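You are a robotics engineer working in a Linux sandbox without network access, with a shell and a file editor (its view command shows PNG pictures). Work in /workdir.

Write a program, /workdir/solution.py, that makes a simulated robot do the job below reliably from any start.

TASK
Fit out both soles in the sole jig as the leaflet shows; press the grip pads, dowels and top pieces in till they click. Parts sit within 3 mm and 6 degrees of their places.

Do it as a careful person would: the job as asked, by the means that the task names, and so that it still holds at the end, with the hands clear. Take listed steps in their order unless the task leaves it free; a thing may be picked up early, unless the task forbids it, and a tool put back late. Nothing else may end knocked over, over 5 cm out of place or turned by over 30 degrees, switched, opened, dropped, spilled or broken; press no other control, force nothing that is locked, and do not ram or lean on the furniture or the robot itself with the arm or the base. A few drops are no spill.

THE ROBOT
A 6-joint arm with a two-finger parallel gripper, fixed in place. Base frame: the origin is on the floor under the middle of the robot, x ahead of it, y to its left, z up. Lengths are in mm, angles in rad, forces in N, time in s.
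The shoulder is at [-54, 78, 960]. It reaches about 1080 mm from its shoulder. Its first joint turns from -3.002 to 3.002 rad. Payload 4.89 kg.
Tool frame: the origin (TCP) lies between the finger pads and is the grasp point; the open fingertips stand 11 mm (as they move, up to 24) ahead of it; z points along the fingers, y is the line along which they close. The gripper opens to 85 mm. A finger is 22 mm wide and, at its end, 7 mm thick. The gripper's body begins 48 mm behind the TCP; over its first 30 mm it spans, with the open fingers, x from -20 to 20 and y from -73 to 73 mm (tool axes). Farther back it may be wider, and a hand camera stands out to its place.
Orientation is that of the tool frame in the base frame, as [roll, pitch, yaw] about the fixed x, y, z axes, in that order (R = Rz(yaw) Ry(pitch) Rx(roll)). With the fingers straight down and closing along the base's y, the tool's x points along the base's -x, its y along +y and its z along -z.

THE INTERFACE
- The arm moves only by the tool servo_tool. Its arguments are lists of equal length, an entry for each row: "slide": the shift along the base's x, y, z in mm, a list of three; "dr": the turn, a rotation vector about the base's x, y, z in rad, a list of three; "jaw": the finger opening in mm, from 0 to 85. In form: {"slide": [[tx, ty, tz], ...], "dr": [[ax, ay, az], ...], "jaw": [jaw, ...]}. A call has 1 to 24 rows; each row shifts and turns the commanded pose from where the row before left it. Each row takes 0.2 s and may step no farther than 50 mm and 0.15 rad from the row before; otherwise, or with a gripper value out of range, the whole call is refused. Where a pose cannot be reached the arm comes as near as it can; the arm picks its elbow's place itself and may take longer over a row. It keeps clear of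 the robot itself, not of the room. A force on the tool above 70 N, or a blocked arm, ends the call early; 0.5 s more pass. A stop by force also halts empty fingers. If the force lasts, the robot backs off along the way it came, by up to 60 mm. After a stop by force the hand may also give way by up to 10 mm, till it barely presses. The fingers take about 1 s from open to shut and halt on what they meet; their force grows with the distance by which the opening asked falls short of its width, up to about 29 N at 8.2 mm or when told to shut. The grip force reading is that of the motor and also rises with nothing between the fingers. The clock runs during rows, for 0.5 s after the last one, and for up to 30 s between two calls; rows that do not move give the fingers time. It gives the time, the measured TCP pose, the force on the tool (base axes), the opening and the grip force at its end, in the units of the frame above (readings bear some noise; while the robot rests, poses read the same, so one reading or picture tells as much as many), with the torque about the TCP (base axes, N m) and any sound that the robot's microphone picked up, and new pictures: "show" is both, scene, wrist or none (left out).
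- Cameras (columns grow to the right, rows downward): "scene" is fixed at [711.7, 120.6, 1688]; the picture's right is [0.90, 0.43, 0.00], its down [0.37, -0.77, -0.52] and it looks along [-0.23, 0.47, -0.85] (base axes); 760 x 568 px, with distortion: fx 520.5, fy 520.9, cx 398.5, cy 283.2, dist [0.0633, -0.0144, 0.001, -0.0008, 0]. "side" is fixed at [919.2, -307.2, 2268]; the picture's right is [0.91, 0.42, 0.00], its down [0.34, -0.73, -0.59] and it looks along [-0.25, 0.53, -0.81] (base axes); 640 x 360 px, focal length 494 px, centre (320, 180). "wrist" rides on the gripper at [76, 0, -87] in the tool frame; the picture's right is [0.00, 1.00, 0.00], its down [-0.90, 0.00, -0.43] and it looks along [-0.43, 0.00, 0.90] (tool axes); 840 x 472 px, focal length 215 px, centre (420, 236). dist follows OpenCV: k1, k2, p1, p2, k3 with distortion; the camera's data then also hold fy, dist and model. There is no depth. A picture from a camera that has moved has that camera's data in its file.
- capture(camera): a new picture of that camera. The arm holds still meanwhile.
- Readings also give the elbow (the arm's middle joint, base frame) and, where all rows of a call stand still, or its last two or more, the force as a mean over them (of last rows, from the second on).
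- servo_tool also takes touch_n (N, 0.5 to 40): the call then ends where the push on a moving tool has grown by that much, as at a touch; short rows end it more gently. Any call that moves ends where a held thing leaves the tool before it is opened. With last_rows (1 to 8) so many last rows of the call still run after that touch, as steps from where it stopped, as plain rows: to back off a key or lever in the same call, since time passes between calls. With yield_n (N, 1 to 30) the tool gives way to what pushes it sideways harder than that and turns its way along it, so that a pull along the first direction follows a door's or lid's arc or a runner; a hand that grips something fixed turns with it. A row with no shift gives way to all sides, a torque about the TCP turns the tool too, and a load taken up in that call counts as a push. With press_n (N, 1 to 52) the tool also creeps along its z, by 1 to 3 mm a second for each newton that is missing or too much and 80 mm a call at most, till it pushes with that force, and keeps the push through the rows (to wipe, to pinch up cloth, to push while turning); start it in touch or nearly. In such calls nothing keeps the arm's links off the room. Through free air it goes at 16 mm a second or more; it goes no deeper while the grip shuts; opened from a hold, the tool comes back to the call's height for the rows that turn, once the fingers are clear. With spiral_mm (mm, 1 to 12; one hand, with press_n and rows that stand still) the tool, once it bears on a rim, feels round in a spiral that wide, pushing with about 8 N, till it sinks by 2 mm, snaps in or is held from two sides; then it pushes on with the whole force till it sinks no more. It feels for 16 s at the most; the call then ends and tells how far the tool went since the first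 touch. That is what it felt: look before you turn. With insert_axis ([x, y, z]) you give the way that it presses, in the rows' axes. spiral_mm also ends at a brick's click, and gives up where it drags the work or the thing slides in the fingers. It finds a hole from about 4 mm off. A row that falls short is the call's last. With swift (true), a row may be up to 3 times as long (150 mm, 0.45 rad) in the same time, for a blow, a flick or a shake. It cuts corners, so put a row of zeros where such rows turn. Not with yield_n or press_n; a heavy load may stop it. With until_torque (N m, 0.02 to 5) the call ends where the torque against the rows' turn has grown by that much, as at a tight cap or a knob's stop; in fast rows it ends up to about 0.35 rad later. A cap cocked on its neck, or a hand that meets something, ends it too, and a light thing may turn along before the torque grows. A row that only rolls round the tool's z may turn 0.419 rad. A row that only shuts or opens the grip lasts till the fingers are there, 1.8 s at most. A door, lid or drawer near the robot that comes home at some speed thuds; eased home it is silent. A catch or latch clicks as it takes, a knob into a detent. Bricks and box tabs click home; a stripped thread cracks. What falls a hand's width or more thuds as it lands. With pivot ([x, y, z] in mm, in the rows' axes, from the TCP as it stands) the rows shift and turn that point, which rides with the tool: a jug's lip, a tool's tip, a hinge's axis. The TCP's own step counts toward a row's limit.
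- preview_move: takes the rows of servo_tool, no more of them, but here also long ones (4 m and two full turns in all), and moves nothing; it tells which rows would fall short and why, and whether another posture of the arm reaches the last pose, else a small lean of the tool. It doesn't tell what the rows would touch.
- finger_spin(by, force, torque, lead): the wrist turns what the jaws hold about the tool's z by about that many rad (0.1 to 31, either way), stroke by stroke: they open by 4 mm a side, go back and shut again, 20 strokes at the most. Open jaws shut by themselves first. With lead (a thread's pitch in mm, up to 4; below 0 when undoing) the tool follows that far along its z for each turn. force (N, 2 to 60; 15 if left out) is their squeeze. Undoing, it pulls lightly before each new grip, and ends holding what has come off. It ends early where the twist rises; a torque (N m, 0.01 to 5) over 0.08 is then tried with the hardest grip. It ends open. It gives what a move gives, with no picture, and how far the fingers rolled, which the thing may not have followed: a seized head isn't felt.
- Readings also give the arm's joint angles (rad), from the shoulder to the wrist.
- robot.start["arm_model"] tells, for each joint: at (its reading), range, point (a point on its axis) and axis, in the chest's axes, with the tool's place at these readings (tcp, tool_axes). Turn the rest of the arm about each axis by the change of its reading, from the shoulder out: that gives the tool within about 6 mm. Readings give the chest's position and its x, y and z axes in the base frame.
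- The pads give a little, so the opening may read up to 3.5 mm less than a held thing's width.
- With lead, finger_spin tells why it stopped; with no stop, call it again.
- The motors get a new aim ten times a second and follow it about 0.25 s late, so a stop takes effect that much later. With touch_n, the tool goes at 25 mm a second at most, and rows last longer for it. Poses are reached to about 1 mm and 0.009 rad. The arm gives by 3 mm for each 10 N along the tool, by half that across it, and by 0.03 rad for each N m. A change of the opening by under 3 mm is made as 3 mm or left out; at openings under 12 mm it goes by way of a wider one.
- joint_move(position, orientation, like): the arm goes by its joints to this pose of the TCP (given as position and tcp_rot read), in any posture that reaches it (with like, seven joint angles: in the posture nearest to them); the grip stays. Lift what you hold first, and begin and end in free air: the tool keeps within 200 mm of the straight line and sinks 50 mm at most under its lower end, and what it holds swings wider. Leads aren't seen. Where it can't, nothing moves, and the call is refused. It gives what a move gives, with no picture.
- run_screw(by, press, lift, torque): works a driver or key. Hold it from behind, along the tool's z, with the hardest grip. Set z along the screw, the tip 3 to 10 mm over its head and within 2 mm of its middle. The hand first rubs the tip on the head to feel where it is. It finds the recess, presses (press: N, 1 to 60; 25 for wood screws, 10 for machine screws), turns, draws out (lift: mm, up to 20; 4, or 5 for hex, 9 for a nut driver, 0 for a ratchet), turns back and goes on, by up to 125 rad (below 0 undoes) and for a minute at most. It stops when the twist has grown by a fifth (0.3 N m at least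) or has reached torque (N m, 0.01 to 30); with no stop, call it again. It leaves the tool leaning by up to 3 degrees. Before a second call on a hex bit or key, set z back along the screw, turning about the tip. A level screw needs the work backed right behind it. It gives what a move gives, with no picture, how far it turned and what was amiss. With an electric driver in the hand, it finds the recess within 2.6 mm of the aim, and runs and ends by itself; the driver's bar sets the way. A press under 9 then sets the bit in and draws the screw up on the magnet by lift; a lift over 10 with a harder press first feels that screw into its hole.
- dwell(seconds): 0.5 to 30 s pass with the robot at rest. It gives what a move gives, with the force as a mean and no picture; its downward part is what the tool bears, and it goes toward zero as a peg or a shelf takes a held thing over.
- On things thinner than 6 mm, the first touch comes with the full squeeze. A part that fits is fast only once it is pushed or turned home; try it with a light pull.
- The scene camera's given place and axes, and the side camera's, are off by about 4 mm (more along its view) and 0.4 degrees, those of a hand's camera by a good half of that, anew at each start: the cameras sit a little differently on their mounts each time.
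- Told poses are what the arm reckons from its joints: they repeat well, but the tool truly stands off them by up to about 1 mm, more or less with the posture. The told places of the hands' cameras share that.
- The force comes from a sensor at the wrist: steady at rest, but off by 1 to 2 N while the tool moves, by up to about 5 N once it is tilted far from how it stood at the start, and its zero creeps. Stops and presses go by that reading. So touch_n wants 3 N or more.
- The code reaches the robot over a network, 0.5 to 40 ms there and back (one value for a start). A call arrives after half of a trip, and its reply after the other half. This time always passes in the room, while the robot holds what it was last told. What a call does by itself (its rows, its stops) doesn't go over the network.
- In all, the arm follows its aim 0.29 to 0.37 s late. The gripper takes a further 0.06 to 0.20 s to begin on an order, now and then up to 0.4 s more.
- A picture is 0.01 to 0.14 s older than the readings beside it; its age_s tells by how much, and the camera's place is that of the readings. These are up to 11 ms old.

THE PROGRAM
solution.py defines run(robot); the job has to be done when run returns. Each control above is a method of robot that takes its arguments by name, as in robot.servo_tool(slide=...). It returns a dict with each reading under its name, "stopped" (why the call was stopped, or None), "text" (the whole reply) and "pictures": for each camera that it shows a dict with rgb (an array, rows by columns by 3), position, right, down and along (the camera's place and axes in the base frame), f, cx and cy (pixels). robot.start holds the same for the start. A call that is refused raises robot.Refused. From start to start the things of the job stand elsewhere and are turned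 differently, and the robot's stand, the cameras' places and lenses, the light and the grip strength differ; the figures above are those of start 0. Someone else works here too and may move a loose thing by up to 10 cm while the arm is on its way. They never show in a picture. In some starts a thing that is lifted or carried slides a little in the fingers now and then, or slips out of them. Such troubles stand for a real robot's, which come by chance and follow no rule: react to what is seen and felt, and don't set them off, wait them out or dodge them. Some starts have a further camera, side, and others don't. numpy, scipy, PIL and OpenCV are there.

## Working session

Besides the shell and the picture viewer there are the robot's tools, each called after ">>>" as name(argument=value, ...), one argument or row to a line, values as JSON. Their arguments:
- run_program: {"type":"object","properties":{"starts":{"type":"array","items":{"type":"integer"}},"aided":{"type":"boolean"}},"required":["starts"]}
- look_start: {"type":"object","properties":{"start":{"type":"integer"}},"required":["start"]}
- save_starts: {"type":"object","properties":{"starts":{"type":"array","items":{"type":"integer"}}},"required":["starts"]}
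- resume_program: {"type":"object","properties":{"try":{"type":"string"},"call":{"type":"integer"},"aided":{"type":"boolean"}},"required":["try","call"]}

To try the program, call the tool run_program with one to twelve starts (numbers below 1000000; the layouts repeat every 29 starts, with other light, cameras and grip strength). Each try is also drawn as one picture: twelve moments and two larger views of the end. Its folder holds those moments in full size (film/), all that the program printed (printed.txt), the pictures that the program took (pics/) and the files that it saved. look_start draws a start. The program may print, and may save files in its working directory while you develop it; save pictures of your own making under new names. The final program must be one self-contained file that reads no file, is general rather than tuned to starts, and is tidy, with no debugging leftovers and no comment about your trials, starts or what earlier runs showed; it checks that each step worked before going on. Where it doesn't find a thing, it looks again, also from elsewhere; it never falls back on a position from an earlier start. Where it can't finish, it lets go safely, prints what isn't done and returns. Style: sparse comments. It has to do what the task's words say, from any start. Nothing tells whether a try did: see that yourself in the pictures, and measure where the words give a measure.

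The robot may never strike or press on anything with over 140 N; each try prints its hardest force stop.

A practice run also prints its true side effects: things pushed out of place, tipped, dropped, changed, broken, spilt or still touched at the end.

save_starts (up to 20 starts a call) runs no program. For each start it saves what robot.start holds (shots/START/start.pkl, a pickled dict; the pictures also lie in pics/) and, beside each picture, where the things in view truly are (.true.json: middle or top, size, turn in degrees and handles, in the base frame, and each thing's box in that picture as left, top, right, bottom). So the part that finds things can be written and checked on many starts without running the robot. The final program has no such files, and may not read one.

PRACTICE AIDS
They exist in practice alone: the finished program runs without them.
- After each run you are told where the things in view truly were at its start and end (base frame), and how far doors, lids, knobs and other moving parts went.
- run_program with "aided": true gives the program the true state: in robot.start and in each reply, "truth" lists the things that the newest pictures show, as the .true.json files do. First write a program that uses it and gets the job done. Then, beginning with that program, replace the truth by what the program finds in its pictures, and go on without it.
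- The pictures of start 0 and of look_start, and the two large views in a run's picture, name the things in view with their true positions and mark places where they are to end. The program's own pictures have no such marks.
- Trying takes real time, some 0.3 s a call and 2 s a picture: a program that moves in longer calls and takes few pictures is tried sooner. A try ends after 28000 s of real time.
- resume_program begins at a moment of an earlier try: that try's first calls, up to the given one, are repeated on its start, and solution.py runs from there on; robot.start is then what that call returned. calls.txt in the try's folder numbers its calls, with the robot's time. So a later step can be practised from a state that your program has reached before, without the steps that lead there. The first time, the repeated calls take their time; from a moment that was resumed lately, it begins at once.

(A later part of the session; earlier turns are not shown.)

```bash
cd /workdir; cat src/c_vision.py src/d_hand.py
```

```text
# ---------------------------------------------------------------- vision

def tip_reach(opening):
    """How far the fingertips stand ahead of the TCP."""
    return float(np.sqrt(57.15 ** 2 - (opening / 2 - 5.4) ** 2) - 33.25)


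def block(xs, ys, zs):
    return np.array([(x, y, z) for x in xs for y in ys for z in zs], float)


def gripper_blocks(opening):
    """Corners of the gripper's convex pieces, in the tool frame."""
    half, tip = opening / 2, tip_reach(opening)
    blocks = [block((-38, 38), (-45, 45), (-60, -70))]
    for s in (1, -1):
        blocks += [block((-11, 11), (s * half, s * (half + 7.5)), (tip, tip - 38)),
                   block((-9, 9), (s * (half + 7), s * (half + 15)), (tip - 14, tip - 40)),
                   np.vstack([block((-19, 19), (s * half, s * (half + 32)), (tip - 38,)),
                              block((-19, 19), (s * 6, s * 75), (-68,))])]
    return blocks


class View:
    """A picture with its camera's pose."""

    def __init__(self, picture, camera=None):
        self.image = picture["rgb"].astype(np.float32)
        self.focal = np.array([picture["f"], picture.get("fy", picture["f"])])
        self.centre = np.array([picture["cx"], picture["cy"]])
        self.dist = picture.get("dist")
        if camera is None:
            camera = pose(picture["position"])
            camera[:3, :3] = np.c_[picture["right"], picture["down"], picture["along"]]
        self.camera = camera
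        self.clear = np.zeros(self.image.shape[:2], np.uint8)
        self.clear[4:-4, 4:-4] = 1

    def project(self, points, camera=None):
        camera = self.camera if camera is None else camera
        q = (points - camera[:3, 3]) @ camera[:3, :3]
        xy = np.clip(q[..., :2] / np.maximum(q[..., 2:], 1.0), -8, 8)
        if self.dist is not None:
            k1, k2, p1, p2, k3 = self.dist
            x, y = xy[..., 0], xy[..., 1]
            r2 = np.minimum(x * x + y * y, 1.5)
            gain = 1 + k1 * r2 + k2 * r2 ** 2 + k3 * r2 ** 3
            xy = np.stack([x * gain + 2 * p1 * x * y + p2 * (r2 + 2 * x * x),
                           y * gain + 2 * p2 * x * y + p1 * (r2 + 2 * y * y)], axis=-1)
        return xy * self.focal + self.centre

    def on_level(self, point, z):
        """Where the line of sight through a point crosses a height."""
        ray = point - self.camera[:3, 3]
        return point + ray * (z - point[2]) / ray[2]

    def hide(self, points, margin=3):
        hull = cv2.convexHull(np.round(self.project(points)).astype(np.int32))
        cv2.fillConvexPoly(self.clear, hull, 0)
        cv2.polylines(self.clear, [hull], True, 0, 2 * margin)

    def hide_gripper(self, tool, opening):
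        for corners in gripper_blocks(opening):
            self.hide(apply(tool, corners), 2)

    def without(self, things):
        """The same view with these (shape, pose) pairs masked out."""
        other = copy.copy(self)
        other.clear = self.clear.copy()
        for shape, T in things:
            other.hide(apply(T, shape.corners()))
        return other

    def sample(self, uv, source=None, mode=cv2.INTER_CUBIC):
        uv = uv.astype(np.float32)
        return cv2.remap(self.image if source is None else source, uv[..., 0], uv[..., 1], mode)

    def sees(self, uv):
        return self.sample(np.atleast_2d(uv).reshape(-1, uv.shape[-2], 2), self.clear,
                           cv2.INTER_NEAREST).reshape(uv.shape[:-1]) > 0

    def plan(self, plane, half, step):
        """The picture laid on a plane: columns along its x, rows along its y."""
        s = np.arange(-int(half / step), int(half / step) + 1) * step
        x, y = np.meshgrid(s, s)
        uv = self.project(apply(plane, np.stack([x, y, 0 * x], axis=-1)))
        return self.sample(uv, mode=cv2.INTER_LINEAR), self.sees(uv)

    def edges(self, uv, normal, radius, channels):
        """Offset (px) and strength of the best colour edge along each normal."""
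        t = np.arange(-radius - 1.5, radius + 1.51, 0.25)
        across = normal[:, ::-1] * (-0.7, 0.7)
        line = uv[:, None] + t[:, None] * normal[:, None]
        profile = sum(self.sample(line + k * across[:, None]) for k in (-1, 0, 1)) @ channels / 3
        slope = np.linalg.norm(profile[:, 4:] - profile[:, :-4], axis=2)
        t = t[2:-2]
        peak = np.zeros(slope.shape, bool)
        peak[:, 1:-1] = (slope[:, 1:-1] >= slope[:, 2:]) & (slope[:, 1:-1] >= slope[:, :-2])
        rated = slope * peak * np.exp(-0.5 * (t / radius) ** 2)
        best = rated.argmax(axis=1)
        strength = (slope * peak)[np.arange(len(uv)), best]
        w = np.maximum(slope - 0.6 * strength[:, None], 0) * (abs(t - t[best, None]) < 1.3)
        return (w @ t) / np.maximum(w.sum(axis=1), 1e-6), strength


def likeness(rgb, white, colour):
    """From 0 to 1: how well pixels match a part's colour."""
    level = np.log((np.maximum(rgb, 0) + 4) / (white + 4))
    hue = np.stack([level[..., 0] - level[..., 1], level[..., 2] - level[..., 1]], axis=-1)
    size = np.linalg.norm(colour[:2])
    off = hue - colour[:2]
    along = off @ colour[:2] / size
    across = (off ** 2).sum(axis=-1) - along ** 2
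    grain = (2.5 / (np.maximum(rgb, 0).mean(axis=-1) + 4)) ** 2
    d2 = along ** 2 / ((0.05 + 0.17 * size) ** 2 + grain) + across / ((0.055 + 0.07 * size) ** 2 + grain)
    d2 += ((level.mean(axis=-1) - colour[2]) / 0.5) ** 2
    return np.exp(-0.25 * d2 ** 2).astype(np.float32)


def stencil(shape, yaw, step):
    """Kernel that averages over a shape and takes off the average over a band round it."""
    band = max(2, round(5 / step))
    n = int(shape.radius / step) + band + 1
    turn = flat(yaw=yaw)[:2, :2]
    inside = np.zeros((2 * n + 1, 2 * n + 1), np.uint8)

    def fill(polygons, value):
        for polygon in polygons:
            cv2.fillPoly(inside, [np.round((polygon @ turn.T / step + n) * 16).astype(np.int32)], value, shift=4)

    fill(shape.outlines, 1)
    fill(shape.holes, 0)
    around = cv2.dilate(inside, cv2.getStructuringElement(cv2.MORPH_ELLIPSE, (2 * band + 1,) * 2)) - inside
    weight = 1.8 if shape.radius < 16 else 1.0
    return (inside / inside.sum() - weight * around / around.sum()).astype(np.float32)


def candidates(view, shape, plane, half, step, yaws, rate, count=1):
    """The best matches of a shape on a plane, as (score, pose), best first."""
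    rgb, seen = view.plan(plane, half + shape.radius + 6, step)
    rating = np.where(seen, rate(rgb), 0.3).astype(np.float32)
    scores = np.stack([cv2.filter2D(rating, -1, stencil(shape, yaw, step), borderType=cv2.BORDER_REPLICATE)
                       for yaw in yaws])
    best = scores.max(axis=0)
    middle = len(best) // 2
    y, x = (np.indices(best.shape) - middle) * step
    best[np.maximum(abs(x), abs(y)) > half] = -1
    found = []
    for _ in range(count):
        i = np.unravel_index(best.argmax(), best.shape)
        found.append((float(best[i]), plane @ flat(x[i], y[i], 0, yaws[scores[:, i[0], i[1]].argmax()])))
        best[np.hypot(x - x[i], y - y[i]) < max(12, min(shape.radius, 45))] = -1
    return found


def match_edges(view, shape, T, radius, walls=True):
    """Pair a shape's visible edges with the picture's: points, pixels, pixel normals, number tried."""
    points, n = shape.contour(view, T, radius, walls)
    uv = view.project(apply(T, points))
    seen = view.sees(uv)
    if not seen.any():
        return points[:0], uv[:0], n[:0], 0
    points, uv, n = points[seen], uv[seen], n[seen]
    offset, strength = view.edges(uv, n, radius, shape.channels)
    good = strength > 5
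    return points[good], (uv + offset[:, None] * n)[good], n[good], len(uv)


LYING = (20, 20, 0, 0, 0, 0.3)
LEVEL = (20, 20, 10, 0, 0, 0.3)
LOOSE = (20, 20, 10, 0.2, 0.2, 0.3)


def fit(views, shape, T, sigma=LYING, radii=(4, 3, 2, 1.5, 1.5), axes=np.eye(3)):
    """Refine a pose on the pictures' edges. Gives it with the share of edges that agree.

    sigma tells how freely it may shift along and turn about the given axes of its frame.
    """
    share = 0.0
    for radius in radii:
        pairs = [(view, *match_edges(view, shape, T, radius)) for view in views]
        if sum(len(p[1]) for p in pairs) < 8:
            return T, 0.0

        def residuals(x):
            moved = T @ pose(axes @ x[:3], axes @ x[3:])
            return np.concatenate([((view.project(apply(moved, points)) - uv) * n).sum(axis=1)
                                   for view, points, uv, n, _ in pairs])

        x, r = robust_solve(residuals, sigma)
        T = T @ pose(axes @ x[:3], axes @ x[3:])
        share = np.sum(abs(r) < 0.7) / max(sum(p[-1] for p in pairs), 0.3 * len(shape.points))
    return T, float(share)


def best_fit(views, guesses, sigma, radii=(8, 6, 4, 3, 2, 1.5, 1.5), axes=np.eye(3)):
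    """The best of the fits from several (shape, pose) guesses."""
    best = (guesses[0][1], 0.0)
    for shape, T in guesses:
        best = max(best, fit(views, shape, T, sigma, radii, axes), key=lambda found: found[1])
        if best[1] > 0.93:
            break
    return best


def agreement(found):
    """How well the (score, pose) matches from several views tell of one thing."""
    return sum(score for score, _ in found) - np.std([T[:2, 3] for _, T in found], axis=0).sum() / 20


def triangulate(views, points):
    """Where the lines of sight from each view through its point meet."""
    rays = [unit(p - view.camera[:3, 3]) for view, p in zip(views, points)]
    across = [np.eye(3) - np.outer(ray, ray) for ray in rays]
    return np.linalg.solve(sum(across), sum(a @ p for a, p in zip(across, points)))


def blueness(rgb):
    red, green, blue = np.moveaxis(np.maximum(rgb, 0) + 4, -1, 0)
    return np.clip(np.minimum(np.log(blue / red) - 0.25, np.log(blue / green) - 0.15) / 0.15, 0, 1)


def spot_jig(view):
    """Rough pose of the jig anywhere in reach, with its score."""
    plane = flat(0, 0, BENCH_Z + 22)
    _, T = candidates(view, JIG, plane, 1100, 6, np.radians(np.arange(0, 360, 6)), blueness)[0]
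    yaws = np.radians(np.r_[-8:9, 172:189])
    return candidates(view, JIG, T, 40, 2, yaws, blueness)[0]


def calibrate(shots, mount, jig):
    """Camera mount and jig pose that explain the rests' edges in all (view, tool pose) shots."""
    share = 0.0
    for radius in (6, 4, 3, 2, 1.5, 1.5):
        pairs = []
        for view, tool in shots:
            view.camera = tool @ mount
            pairs.append((view, tool, *match_edges(view, JIG, jig, radius, walls=False)))

        def residuals(x):
            camera, T = mount @ pose(x[:3], x[3:6]), jig @ flat(x[6], x[7], 0, x[8])
            return np.concatenate([((view.project(apply(T, points), tool @ camera) - uv) * n).sum(axis=1)
                                   for view, tool, points, uv, n, _ in pairs])

        x, r = robust_solve(residuals, (3, 3, 3, 0.005, 0.005, 0.005, 20, 20, 0.2), 0.5)
        mount, jig = mount @ pose(x[:3], x[3:6]), jig @ flat(x[6], x[7], 0, x[8])
        share = np.sum(abs(r) < 1) / max(sum(p[-1] for p in pairs), 200)
    return mount, jig, share


# ---------------------------------------------------------------- the arm

class Hand:
    """Moves the tool and keeps the latest readings."""

    def __init__(self, robot):
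        self.robot = robot
        self.reply = robot.start
        self.jaw = 85.0
        self.clicks = 0
        model = robot.start["arm_model"]
        joints, side = np.array(model["point"]), np.array(model["axis"][1])

        def span(v):
            return np.linalg.norm(v - side * (v @ side))

        self.hub = joints[0] + robot.start["chest position"]
        self.length = span(joints[3] - joints[1]) + span(joints[4] - joints[3])
        self.offset = (joints[6] - joints[0]) @ side
        roll_axis = np.array(model["axis"][6])
        self.nose = (model["tcp"] - joints[5]) @ roll_axis
        self.neck = abs((joints[6] - joints[5]) @ np.array(model["axis"][5]))

    @property
    def tool(self):
        T = pose(self.reply["position"])
        T[:3, :3] = Rot.from_euler("xyz", self.reply["tcp_rot"]).as_matrix()
        return T

    @property
    def opening(self):
        return self.reply["gripper_width"]

    @property
    def loaded(self):
        return self.jaw == 0 and self.opening > 2 and self.reply["grasp_force"] > 10

    @property
    def force(self):
        return np.array(self.reply["ft_force"], float)

    def arm_plane(self, T):
        """The wrist's place, and the normal of the plane that the arm bends in."""
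        wrist = T[:3, 3] - self.nose * T[:3, 2] - self.hub
        angle = np.arctan2(wrist[1], wrist[0]) - np.arcsin(self.offset / np.hypot(*wrist[:2]))
        return wrist, np.array([-np.sin(angle), np.cos(angle), 0])

    def spare_reach(self, T):
        wrist, side = self.arm_plane(T)
        return self.length - np.linalg.norm(wrist - self.neck * unit(np.cross(T[:3, 2], side)) - self.offset * side)

    def within_reach(self, T, spare=6):
        """T, drawn towards the robot as far as is needed."""
        inward = unit((self.hub - T[:3, 3]) * (1, 1, 0))
        for _ in range(200):
            if self.spare_reach(T) >= spare:
                break
            T = shifted(T, 2 * inward)
        return T

    def wrist_turn(self, T):
        """The last joint's angle from the middle of its range."""
        x, y, _ = self.arm_plane(T)[1] @ T[:3, :3]
        return float(np.arctan2(-x, y))

    def listen(self, reply):
        heard = str(reply.get("heard"))
        self.clicks += ("snap" in heard or "click" in heard) - ("pop" in heard)

    def picture(self, camera):
        reply = self.robot.capture(camera=camera)
        self.listen(reply)
        return reply["pictures"][camera]

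    def send(self, rows, **options):
        """Run rows of shift and turn. False if the robot stopped on the way."""
        for i in range(0, len(rows), 24):
            part = np.array(rows[i:i + 24])
            self.reply = self.robot.servo_tool(slide=part[:, :3].tolist(), dr=part[:, 3:].tolist(),
                                               jaw=[min(float(self.jaw), 85.0)] * len(part), show="none", **options)
            self.listen(self.reply)
            if self.reply["stopped"]:
                return False
        return True

    def rest(self, rows=2, **options):
        return self.send([np.zeros(6)] * rows, **options)

    def go(self, *goals, settle=1):
        """Move through the goals in straight lines."""
        rows, last = [], self.tool
        for goal in goals:
            slide = goal[:3, 3] - last[:3, 3]
            turn = Rot.from_matrix(goal[:3, :3] @ last[:3, :3].T).as_rotvec()
            n = int(max(np.linalg.norm(slide) / 45, np.linalg.norm(turn) / 0.14)) + 1
            rows += [np.r_[slide, turn] / n] * n
            last = goal
        if not self.send(rows + [np.zeros(6)] * settle):
            raise Trouble("a move was stopped")

    def travel(self, goal, height, settle=2):
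        """Move to the goal by way of at least this height."""
        start = self.tool
        z = max(height, start[2, 3], goal[2, 3])
        way = [at_height(start, z), at_height(goal, z)]
        a, b = self.wrist_turn(start), self.wrist_turn(goal)
        if abs(a - b) > 2:  # keep the last joint off its stops
            middle = (way[0][:3, 3] + way[1][:3, 3]) / 2 + UP * 20
            way.insert(1, hand_down(middle, (a + b) / 2 - self.wrist_turn(hand_down(middle, 0))))
        way = [self.within_reach(T, 2) for T in way]
        if start[2, 3] > z - 2:
            way.pop(0)
        if goal[2, 3] > z - 2:
            way.pop()
        self.go(*way, goal, settle=settle)

    def line_up(self, goal, point=(0, 0, 0)):
        """Take out what is left between a point of the tool and its place at the goal."""
        for _ in range(3):
            error = apply(goal, point) - apply(self.tool, point)
            if np.hypot(*error[:2]) < 0.55 and abs(error[2]) < 0.8:
                break
            if np.linalg.norm(error) > 10:
                raise Trouble("the arm fell short")
            self.send([np.r_[0.8 * error, 0, 0, 0], np.zeros(6)])

    def push(self, shift, force, step=1.5):
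        """Shift the tool till it is pushed back with this force. True if it was."""
        n = int(np.linalg.norm(shift) / step) + 1
        return not self.send([np.r_[shift / n, 0, 0, 0]] * n, touch_n=force)

    def grip(self, jaw):
        self.jaw = jaw
        self.rest()
        return self.opening
```

```bash
cd /workdir; sed -n 1,380p src/e_job.py
```

```text
# ---------------------------------------------------------------- the leaflet

class Step:
    """One part and its seat on a sole. Heights are of the part's top, over the top of a sole in the jig."""

    def __init__(self, shape, side, seat, stored, entry, depth, grips):
        self.shape, self.side, self.seat = shape, side, flat(*seat)
        self.stored, self.entry = stored, entry  # as laid out; when it first meets its seat
        self.rim = entry - seat[2]
        self.entered = 4.2 if shape in (PAD, DOWEL) else 2.4  # nearer to its seat than this, it has gone in
        self.depth, self.grips = depth, grips  # fingertips under its top; (x, turn) of its grips
        self.width = shape.breadth(0, grips[0][0])[1]
        self.is_sole, self.is_dowel = shape is SOLES[side], shape is DOWEL
        self.is_rubber = shape in (PAD, TOP)
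        self.clicks = self.is_rubber or self.is_dowel
        self.height = 12 if shape is PAD else shape.thick
        self.name = shape.name if self.is_sole else f"{shape.name} on the {SOLES[side].name}"


def leaflet():
    sides, across = (LEFT, RIGHT), np.pi / 2
    steps = [Step(SOLES[s], s, (0, 0, 0), 0, 8, 16, [(-30, 0)]) for s in sides]
    steps += [Step(PAD, s, (PAD_X, s * PAD_Y, 6), -6, 12, 5, [(0, 0)]) for s in sides]
    steps += [Step(DOWEL, s, (x, 0, 22), 5, 29, 11, [(0, 0), (0, across)]) for s in sides for x in DOWEL_X]
    for layer, lift in enumerate((DARK, PALE, TAN), 1):
        steps += [Step(lift, s, (HEEL_X, 0, 6 * layer), -6, 28, 5, [(6, 0), (0, across)]) for s in sides]
    return steps + [Step(TOP, s, (HEEL_X, 0, 27), -3, 31, 7.3, [(4, 0), (0, across)]) for s in sides]


# ---------------------------------------------------------------- grasp planning

Grasp = collections.namedtuple("Grasp", "purpose cost tool width depth least part margin", defaults=(0,))
TO_FIT, TO_FLIP, TO_MOVE = "fit", "flip", "move"


class Relief:
    """Height map of what is known to stand round a point."""

    HALF = 220

    def __init__(self, centre, floor, things):
        self.origin = centre[:2] - self.HALF
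        self.map = np.full((2 * self.HALF, 2 * self.HALF), floor, np.float32)
        for outline, T in sorted(things, key=lambda thing: thing[1][2, 3]):
            polygon = outline @ T[:2, :2].T + T[:2, 3] - self.origin
            cv2.fillPoly(self.map, [np.round(polygon).astype(np.int32)], float(max(T[2, 3], floor)))
        self.map = cv2.dilate(self.map, np.ones((3, 3), np.uint8))

    def clearance(self, points):
        x, y = np.clip(np.round(points[:, :2] - self.origin).astype(int), 0, 2 * self.HALF - 1).T
        return float((points[:, 2] - self.map[y, x]).min())


@functools.lru_cache(maxsize=None)
def gripper_points(width, margin):
    """Points all over the gripper, shut on a width and opened by a margin, in the tool frame."""
    blocks = [block((55, 97), (-45, 45), (-110, -70)), block((-42, 42), (-42, 42), (-70, -170))]
    points = []
    for corners in blocks + gripper_blocks(width) + gripper_blocks(width + margin):
        a, b = np.triu_indices(len(corners), 1)
        points += [corners[a] * t + corners[b] * (1 - t) for t in np.linspace(0, 1, 7)]
    return np.vstack(points)


def grip_pose(shape, T, turn, x, depth, pitch):
    """The tool's pose and opening with the fingertips so deep beside a part."""
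    middle, width = shape.breadth(turn, x)
    tips = T @ flat(yaw=turn) @ hand_down((x, middle, 11 * abs(np.sin(pitch)) - depth), 0, pitch)
    return tips @ flat(z=-tip_reach(min(width, 85))), width


def leans(tool):
    return tool[2, 2] > -0.85


def lies_down(step, T):
    return step.is_dowel and abs(T[2, 2]) < 0.7


def face_down(step, T):
    return not step.is_dowel and T[2, 2] < 0


def lying_frame(T, end):
    """The frame on top of a lying dowel's middle, x towards one of its ends."""
    x = end * T[:3, 2]
    y = unit(np.cross(UP, x))
    frame = T @ flat(z=-14.5)
    frame[:3, :3] = np.c_[x, y, np.cross(x, y)]
    return frame @ flat(z=4)


# ---------------------------------------------------------------- the job

ALL_ROUND = np.radians(np.arange(0, 360, 10))
NEARLY = np.radians(np.arange(-10, 11, 2))
SLIDE = (20, 20, 0, 0, 0, 0)
SLANT = 0.75  # the hand's lean when it takes a dowel that lies down
FLIP_FROM, FLIP_TO = -1.13, 0.8  # its leans when it takes a part that lies face down, and sets it down
FLIP_TURN = 2.1  # its heading in the jig's frame, where there is room for the first of these
LEANS = [np.zeros(3)] + [tilt * np.array([np.cos(a), np.sin(a), 0]) for tilt in (0.35, 0.7)
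                         for a in np.radians(np.arange(0, 360, 45))]


class Job:
    def __init__(self, robot):
        self.robot, self.hand = robot, Hand(robot)
        self.mount = inv(self.hand.tool) @ View(robot.start["pictures"]["wrist"]).camera
        self.level = BENCH_Z + 32  # top of a sole in the jig
        self.jig = self.white = None
        self.todo, self.done = leaflet(), []
        self.soles, self.leads, self.stands = {}, {}, []

    # ------------------------------------------------------------ looking

    @property
    def cruise(self):
        return self.level + 78

    def look(self):
        tool = self.hand.tool
        view = View(self.hand.picture("wrist"), tool @ self.mount)
        view.hide_gripper(tool, self.hand.opening)
        return view

    def look_down(self, point, rise=0.0, turn=0.0):
        """A picture with the camera straight above a point."""
        T = hand_down((0, 0, 0), yaw_of(self.jig) + turn)
        T = at_height(shifted(T, point - (T @ self.mount)[:3, 3]), self.cruise + rise)
        self.hand.travel(self.hand.within_reach(T), self.cruise)
        return self.look()

    def match(self, view, shape, plane, half, step, yaws, count=1):
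        return candidates(view, shape, plane, half, step, yaws,
                          lambda rgb: likeness(rgb, self.white, shape.colour), count)

    # ------------------------------------------------------------ the jig

    def find_jig(self):
        hand = self.hand
        pictures, home = self.robot.start["pictures"].values(), hand.tool
        for swing in (0.5, -0.5, 1.0, -1.0, None):
            score, self.jig = max((spot_jig(View(p)) for p in pictures), key=lambda found: found[0])
            if score > 0.3:
                view = self.look_down(apply(self.jig, (-30, 0, 0)), rise=60)
                score, self.jig = candidates(view, JIG, self.jig, 120, 2, np.r_[NEARLY, NEARLY + np.pi], blueness)[0]
                if score > 0.55:
                    return view
            if swing is not None:
                hand.travel(flat(yaw=swing) @ home, home[2, 3])
                pictures = [hand.picture(camera) for camera in ("scene", "wrist")]
        raise Trouble("the jig was not found")

    def set_up(self):
        """Find the jig, feel its height, and calibrate the hand camera on its rests."""
        hand = self.hand
        view = self.find_jig()
        rgb, seen = view.plan(self.jig @ flat(z=-20), 220, 4)
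        brightness = rgb[seen].sum(axis=1)
        self.white = np.median(rgb[seen][brightness > np.percentile(brightness, 60)], axis=0)
        shots = [(view, hand.tool)]
        for x, y, turn in ((-10, 40, -1.3), (-40, -130, 0), (-40, 130, 0), (-10, -40, 1.3)):
            shots.append((self.look_down(apply(self.jig, (x, y, 0)), turn=turn), hand.tool))
        hand.jaw = 20
        hand.travel(self.jig @ hand_down((-87, -NEST_Y, 36), 0), self.cruise)
        if not hand.push(-UP * 22, 3, 0.95):
            raise Trouble("the jig's rests were not felt")
        hand.rest()
        rests = hand.tool[2, 3] - tip_reach(hand.opening)
        self.level = rests + 10
        m0 = self.mount  #dbg
        self.mount, self.jig, share = calibrate(shots, self.mount, at_height(self.jig, rests))
        d = inv(m0) @ self.mount; self.robot.note('jig', desc(self.jig), share, 'level', self.level, 'mount', d[:3, 3], Rot.from_matrix(d[:3, :3]).as_rotvec() * 1e3, self.white)  #dbg
        if share < 0.5:
            raise Trouble("the jig could not be measured")

    def nest(self, side):
        return at_height(self.jig @ flat(0, side * NEST_Y), self.level)

    def seat(self, step):
        return (self.nest(step.side) if step.is_sole else self.soles[step.side]) @ step.seat

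    def fitted(self, which=lambda step: True):
        return [(step.shape, self.seat(step)) for step in self.done if which(step)]

    def tallest(self):
        return self.level + max([5] + [step.seat[2, 3] for step in self.done])

    def obstacles(self, near):
        """Outlines with their poses: the jig, what is fitted, and the parts and stands on the board."""
        things = [(box(0, 0, 290, 270), at_height(self.jig, self.level - 24))]
        things += [(outline, self.jig) for outline in JIG.outlines]
        things += [(circle(x, side * y, 4), self.nest(side) @ flat(z=-2)) for side in SOLES for x, y in NEST_PINS]
        loose = [(shape, T) for shape, leads in self.leads.items() for T in leads if shape not in SOLES.values()]
        things += [(shape.outlines[0], T) for shape, T in self.fitted() + loose
                   if np.linalg.norm(T[:3, 3] - near) > 12 or T[2, 3] < near[2] - 5]
        return things + self.stands

    # ------------------------------------------------------------ finding a part

    def overview(self, spot):
        self.hand.jaw = 85
        return self.look_down(spot - 90 * self.jig[:3, 0], rise=110)

    def survey(self, spot, step):
        """Note where the parts lie that are laid out round a spot."""
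        view = self.overview(spot).without(self.fitted())
        for other in {s.shape: s for s in self.todo if s.is_sole == step.is_sole}.values():
            plane = flat(spot[0], spot[1], self.level + other.stored)
            yaws, pitch, count = ([0], 1.0, 4) if other.is_dowel else (ALL_ROUND, 2.5, 2)
            found = self.match(view, other.shape, plane, 220, pitch, yaws, count)
            self.robot.note('survey', other.shape.name, [(round(s, 2), T[:2, 3].round().tolist()) for s, T in found])  #dbg
            self.leads[other.shape] = [T for score, T in found if score > (0.22 if other.is_dowel else 0.3)]
        self.update_leads([view])
        if not (step.is_sole or self.stands):
            self.map_board()

    def map_board(self):
        """Infer the parts board and its stands from the parts laid out on it."""
        parts = [(shape, T) for shape, leads in self.leads.items() for T in leads if shape not in SOLES.values()]
        if len(parts) > 2:
            points = np.vstack([apply(T, shape.points)[:, :2] for shape, T in parts])
            centre, size, angle = cv2.minAreaRect(points.astype(np.float32))
            self.stands = [(box(0, 0, size[0] + 28, size[1] + 28), flat(*centre, self.level - 24, np.radians(angle)))]
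            self.stands += [(box(0, 0, 32, 32), at_height(T, self.level - (16 if shape is DOWEL else 12)))
                            for shape, T in parts]

    def inspect(self, step, lead):
        """The exact pose of a part that is laid out near the lead, or None."""
        for _ in range(3):
            self.hand.jaw = step.width + 16
            view = self.look_down(apply(lead, (-55 * step.is_sole, 0, 0))).without(self.fitted())
            if step.is_dowel:
                score, T = self.match(view, DOWEL, lead, 15, 0.5, [0])[0]
                T, share = fit([view], RACKED_DOWEL, flat(*T[:3, 3], yaw_of(self.jig)), SLIDE)
            else:
                score, T = self.match(view, step.shape, lead, 20, 2, ALL_ROUND)[0]
                score, T = self.match(view, step.shape, T, 6, 1, NEARLY)[0]
                T, share = fit([view], step.shape, T)
            self.robot.note('inspect', step.shape.name, score, desc(T), share)  #dbg
            if score < 0.25 or share < 0.75 or (step.is_sole and fit([view], SOLES[-step.side], T)[1] > share):
                return None
            if np.linalg.norm(T[:2, 3] - lead[:2, 3]) < 25:
                return T
            lead = T

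    def examine(self, step, spots):
        """The pose of a part that lies anyhow at one of these spots, from three pictures, or None."""
        shape = LYING_DOWEL if step.is_dowel else step.shape
        self.hand.jaw = 85
        back = 30 * step.is_sole
        views = [self.look_down(spots[1] + self.jig[:3, :3] @ (x - back, y, 0), rise=15 + 2 * back)
                 for x, y in ((-10, 0), (-45, 45), (-45, -45))]
        self.update_leads(views)
        views = [view.without(self.alike(step)) for view in views]
        levels = [(flat(*spot), [self.match(view, shape, flat(*spot), 20, 1.5, ALL_ROUND)[0] for view in views])
                  for spot in spots]
        plane, found = max(levels, key=lambda level: agreement(level[1]))
        centre = triangulate(views, [T[:3, 3] for _, T in found])
        centre[2] = np.clip(centre[2], self.level - 28, self.level + 35)
        if step.is_dowel:
            T, share = self.fit_dowel(views, plane, found, centre)
        else:
            above = self.fitted(lambda s: self.seat(s)[2, 3] > centre[2] + 6)
            views = [view.without(above) for view in views]
            guesses = [(shape, self.match(views[0], shape, pose(centre, lean), 15, 1.5, ALL_ROUND)[0][1])
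                       for lean in LEANS]
            T, share = best_fit(views, guesses, LOOSE)
        self.robot.note('examine', step.shape.name, [round(s, 2) for s, _ in found], centre, desc(T), share, 'in jig', (inv(self.jig) @ T)[:3, 3])  #dbg
        if share < 0.6 or (step.is_sole and fit(views, SOLES[-step.side], T, LOOSE)[1] > share):
            return None
        return step.shape.turned_over(T) if self.shows_underside(step, views, T) else T

    def shows_underside(self, step, views, T):
        """Whether a pad's pegs or a top piece's sockets show as dark spots."""
        if not step.is_rubber:
            return False
        darkness = []
        for view, x in itertools.product(views, (22, -22) if step.shape is PAD else (13, -13)):
            rgb, seen = view.plan(T @ flat(x), 9, 0.5)
            if seen.all():
                grey = cv2.GaussianBlur(rgb.sum(axis=2), (0, 0), 1.5)
                darkness.append(grey[8:-8, 8:-8].min() / np.median(grey))
        self.robot.note('underside', np.round(darkness, 2))  #dbg
        return bool(darkness) and np.median(darkness) < 0.84

    def fit_dowel(self, views, plane, found, centre):
        """Try a dowel lying and standing, at the heights where it can come to rest."""
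        i = int(np.argmax([score for score, _ in found]))
        bar, disc = found[i][1], self.match(views[0], DOWEL, plane, 25, 1, [0])[0][1]
        guesses = [(DOWEL, flat(*views[i].on_level(bar[:3, 3], z), yaw_of(bar)) @ flat(d, 0, 4) @ END_OF_LYING)
                   for d in (0, 7, -7) for z in (self.level - 20, self.level - 28, centre[2])]
        lying = best_fit(views, guesses, (20, 20, 20, 0.3, 0.3, 0))
        frame = lying_frame(lying[0], 1)
        support = min((self.level - 32, self.level - 24, self.level), key=lambda z: abs(frame[2, 3] - 8 - z))
        level = flat(*frame[:2, 3], support + 8, yaw_of(frame)) @ END_OF_LYING
        level = fit(views, DOWEL, level, (0, 20, 20, 0.3, 0, 0))
        if level[1] > lying[1] - 0.12:
            lying = level
        guesses = [(peg, flat(*views[0].on_level(disc[:3, 3], self.level + z)))
                   for peg, z in ((DOWEL, 5), (DOWEL, -3), (RACKED_DOWEL, 5), (DOWEL, 24))]
        standing = best_fit(views, guesses, (20, 20, 20, 0.1, 0.1, 0))
        return standing if standing[1] > max(lying[1], 0.75) else lying

    def update_leads(self, views):
        for shape, leads in self.leads.items():
            for i, lead in enumerate(leads):
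                T, share = fit(views, RACKED_DOWEL if shape is DOWEL else shape, lead,
                               SLIDE if shape is DOWEL else LYING, (6, 4, 2, 1.5))
                if share > 0.7:
                    leads[i] = T

    def alike(self, step):
        """Fitted parts that could be taken for this one."""
        return self.fitted(lambda s: s.shape is step.shape or (s.is_sole and (step.is_sole or step.is_dowel)))

    def hunt(self, step, spot):
        """Look round a spot for a part that is not where it was laid out."""
        shape = LYING_DOWEL if step.is_dowel else step.shape
        view = self.overview(spot).without(self.alike(step))
        plane = flat(spot[0], spot[1], self.level - 14)
        found = self.match(view, shape, plane, 220, 1.5 if step.is_dowel else 2.5, ALL_ROUND, 6)
        if step.is_dowel:
            found = sorted(found + self.match(view, DOWEL, plane, 220, 1.0, [0], 6), key=lambda f: -f[0])
        self.robot.note('hunt', [(round(s, 2), (inv(self.jig) @ T)[:2, 3].round().tolist()) for s, T in found])  #dbg
        known = [T[:2, 3] for T in self.leads.get(step.shape, []) if not step.is_sole]
        tries = 3
        for score, place in found:
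            if score < (0.12 if step.is_dowel else 0.22) or not tries:
                return None
            if all(np.linalg.norm(place[:2, 3] - p) > (70 if step.is_sole else 18) for p in known):
                T = self.examine(step, [view.on_level(place[:3, 3], self.level + z) for z in (-22, -8, 6, 20)])
                if T is not None:
                    return T
                known.append(place[:2, 3])
                tries -= 1

    def locate(self, step, lost_at):
        """The part's pose, and whether it is still as it was laid out."""
        if lost_at is not None:
            proud = self.check(step)
            if proud is not None:
                return shifted(self.seat(step), UP * proud), False
            T = self.hunt(step, lost_at)
            if T is not None:
                return T, False
        side = 310 if step.is_sole else -310
        for spot in (None, (-20, side, 0), (70, side, 0), (-20, -side, 0)):
            if spot is not None:
                self.survey(apply(self.jig, spot), step)
            while self.leads.get(step.shape):
                T = self.inspect(step, self.leads[step.shape].pop(0))
                if T is not None:
                    return T, True
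        for x, y in itertools.product((-60, 80), (side, 0, -side)):
            T = self.hunt(step, apply(self.jig, (x, y, 0)))
            if T is not None:
                return T, False
        raise GiveUp("it was not found")

    # ------------------------------------------------------------ picking

    def seat_for(self, step, hold):
        """The seat, turned to suit the hand where the part's symmetry leaves a choice."""
        seat = self.seat(step)
        tool = seat @ inv(hold)
        if step.is_dowel:
            return seat @ flat(yaw=yaw_of(seat) - leans(tool) * step.side * np.pi / 2 - heading(tool))
        if step.shape is PAD and np.cos(heading(tool) - yaw_of(seat)) < 0:
            return seat @ flat(yaw=np.pi)
        return seat

    def direct_grasps(self, step, T):
        """Ways to take the part so that it can go straight to its seat."""
        if lies_down(step, T):
            for end in (1, -1):
                frame = lying_frame(T, end)
                tool = frame @ hand_down((2.5, 0, 11 * np.sin(SLANT) - 7.4), 0, -SLANT) @ flat(z=-tip_reach(8))
                yield Grasp(TO_FIT, 0, tool, 8, 7.4, 5.5, frame @ END_OF_LYING)
            return
```

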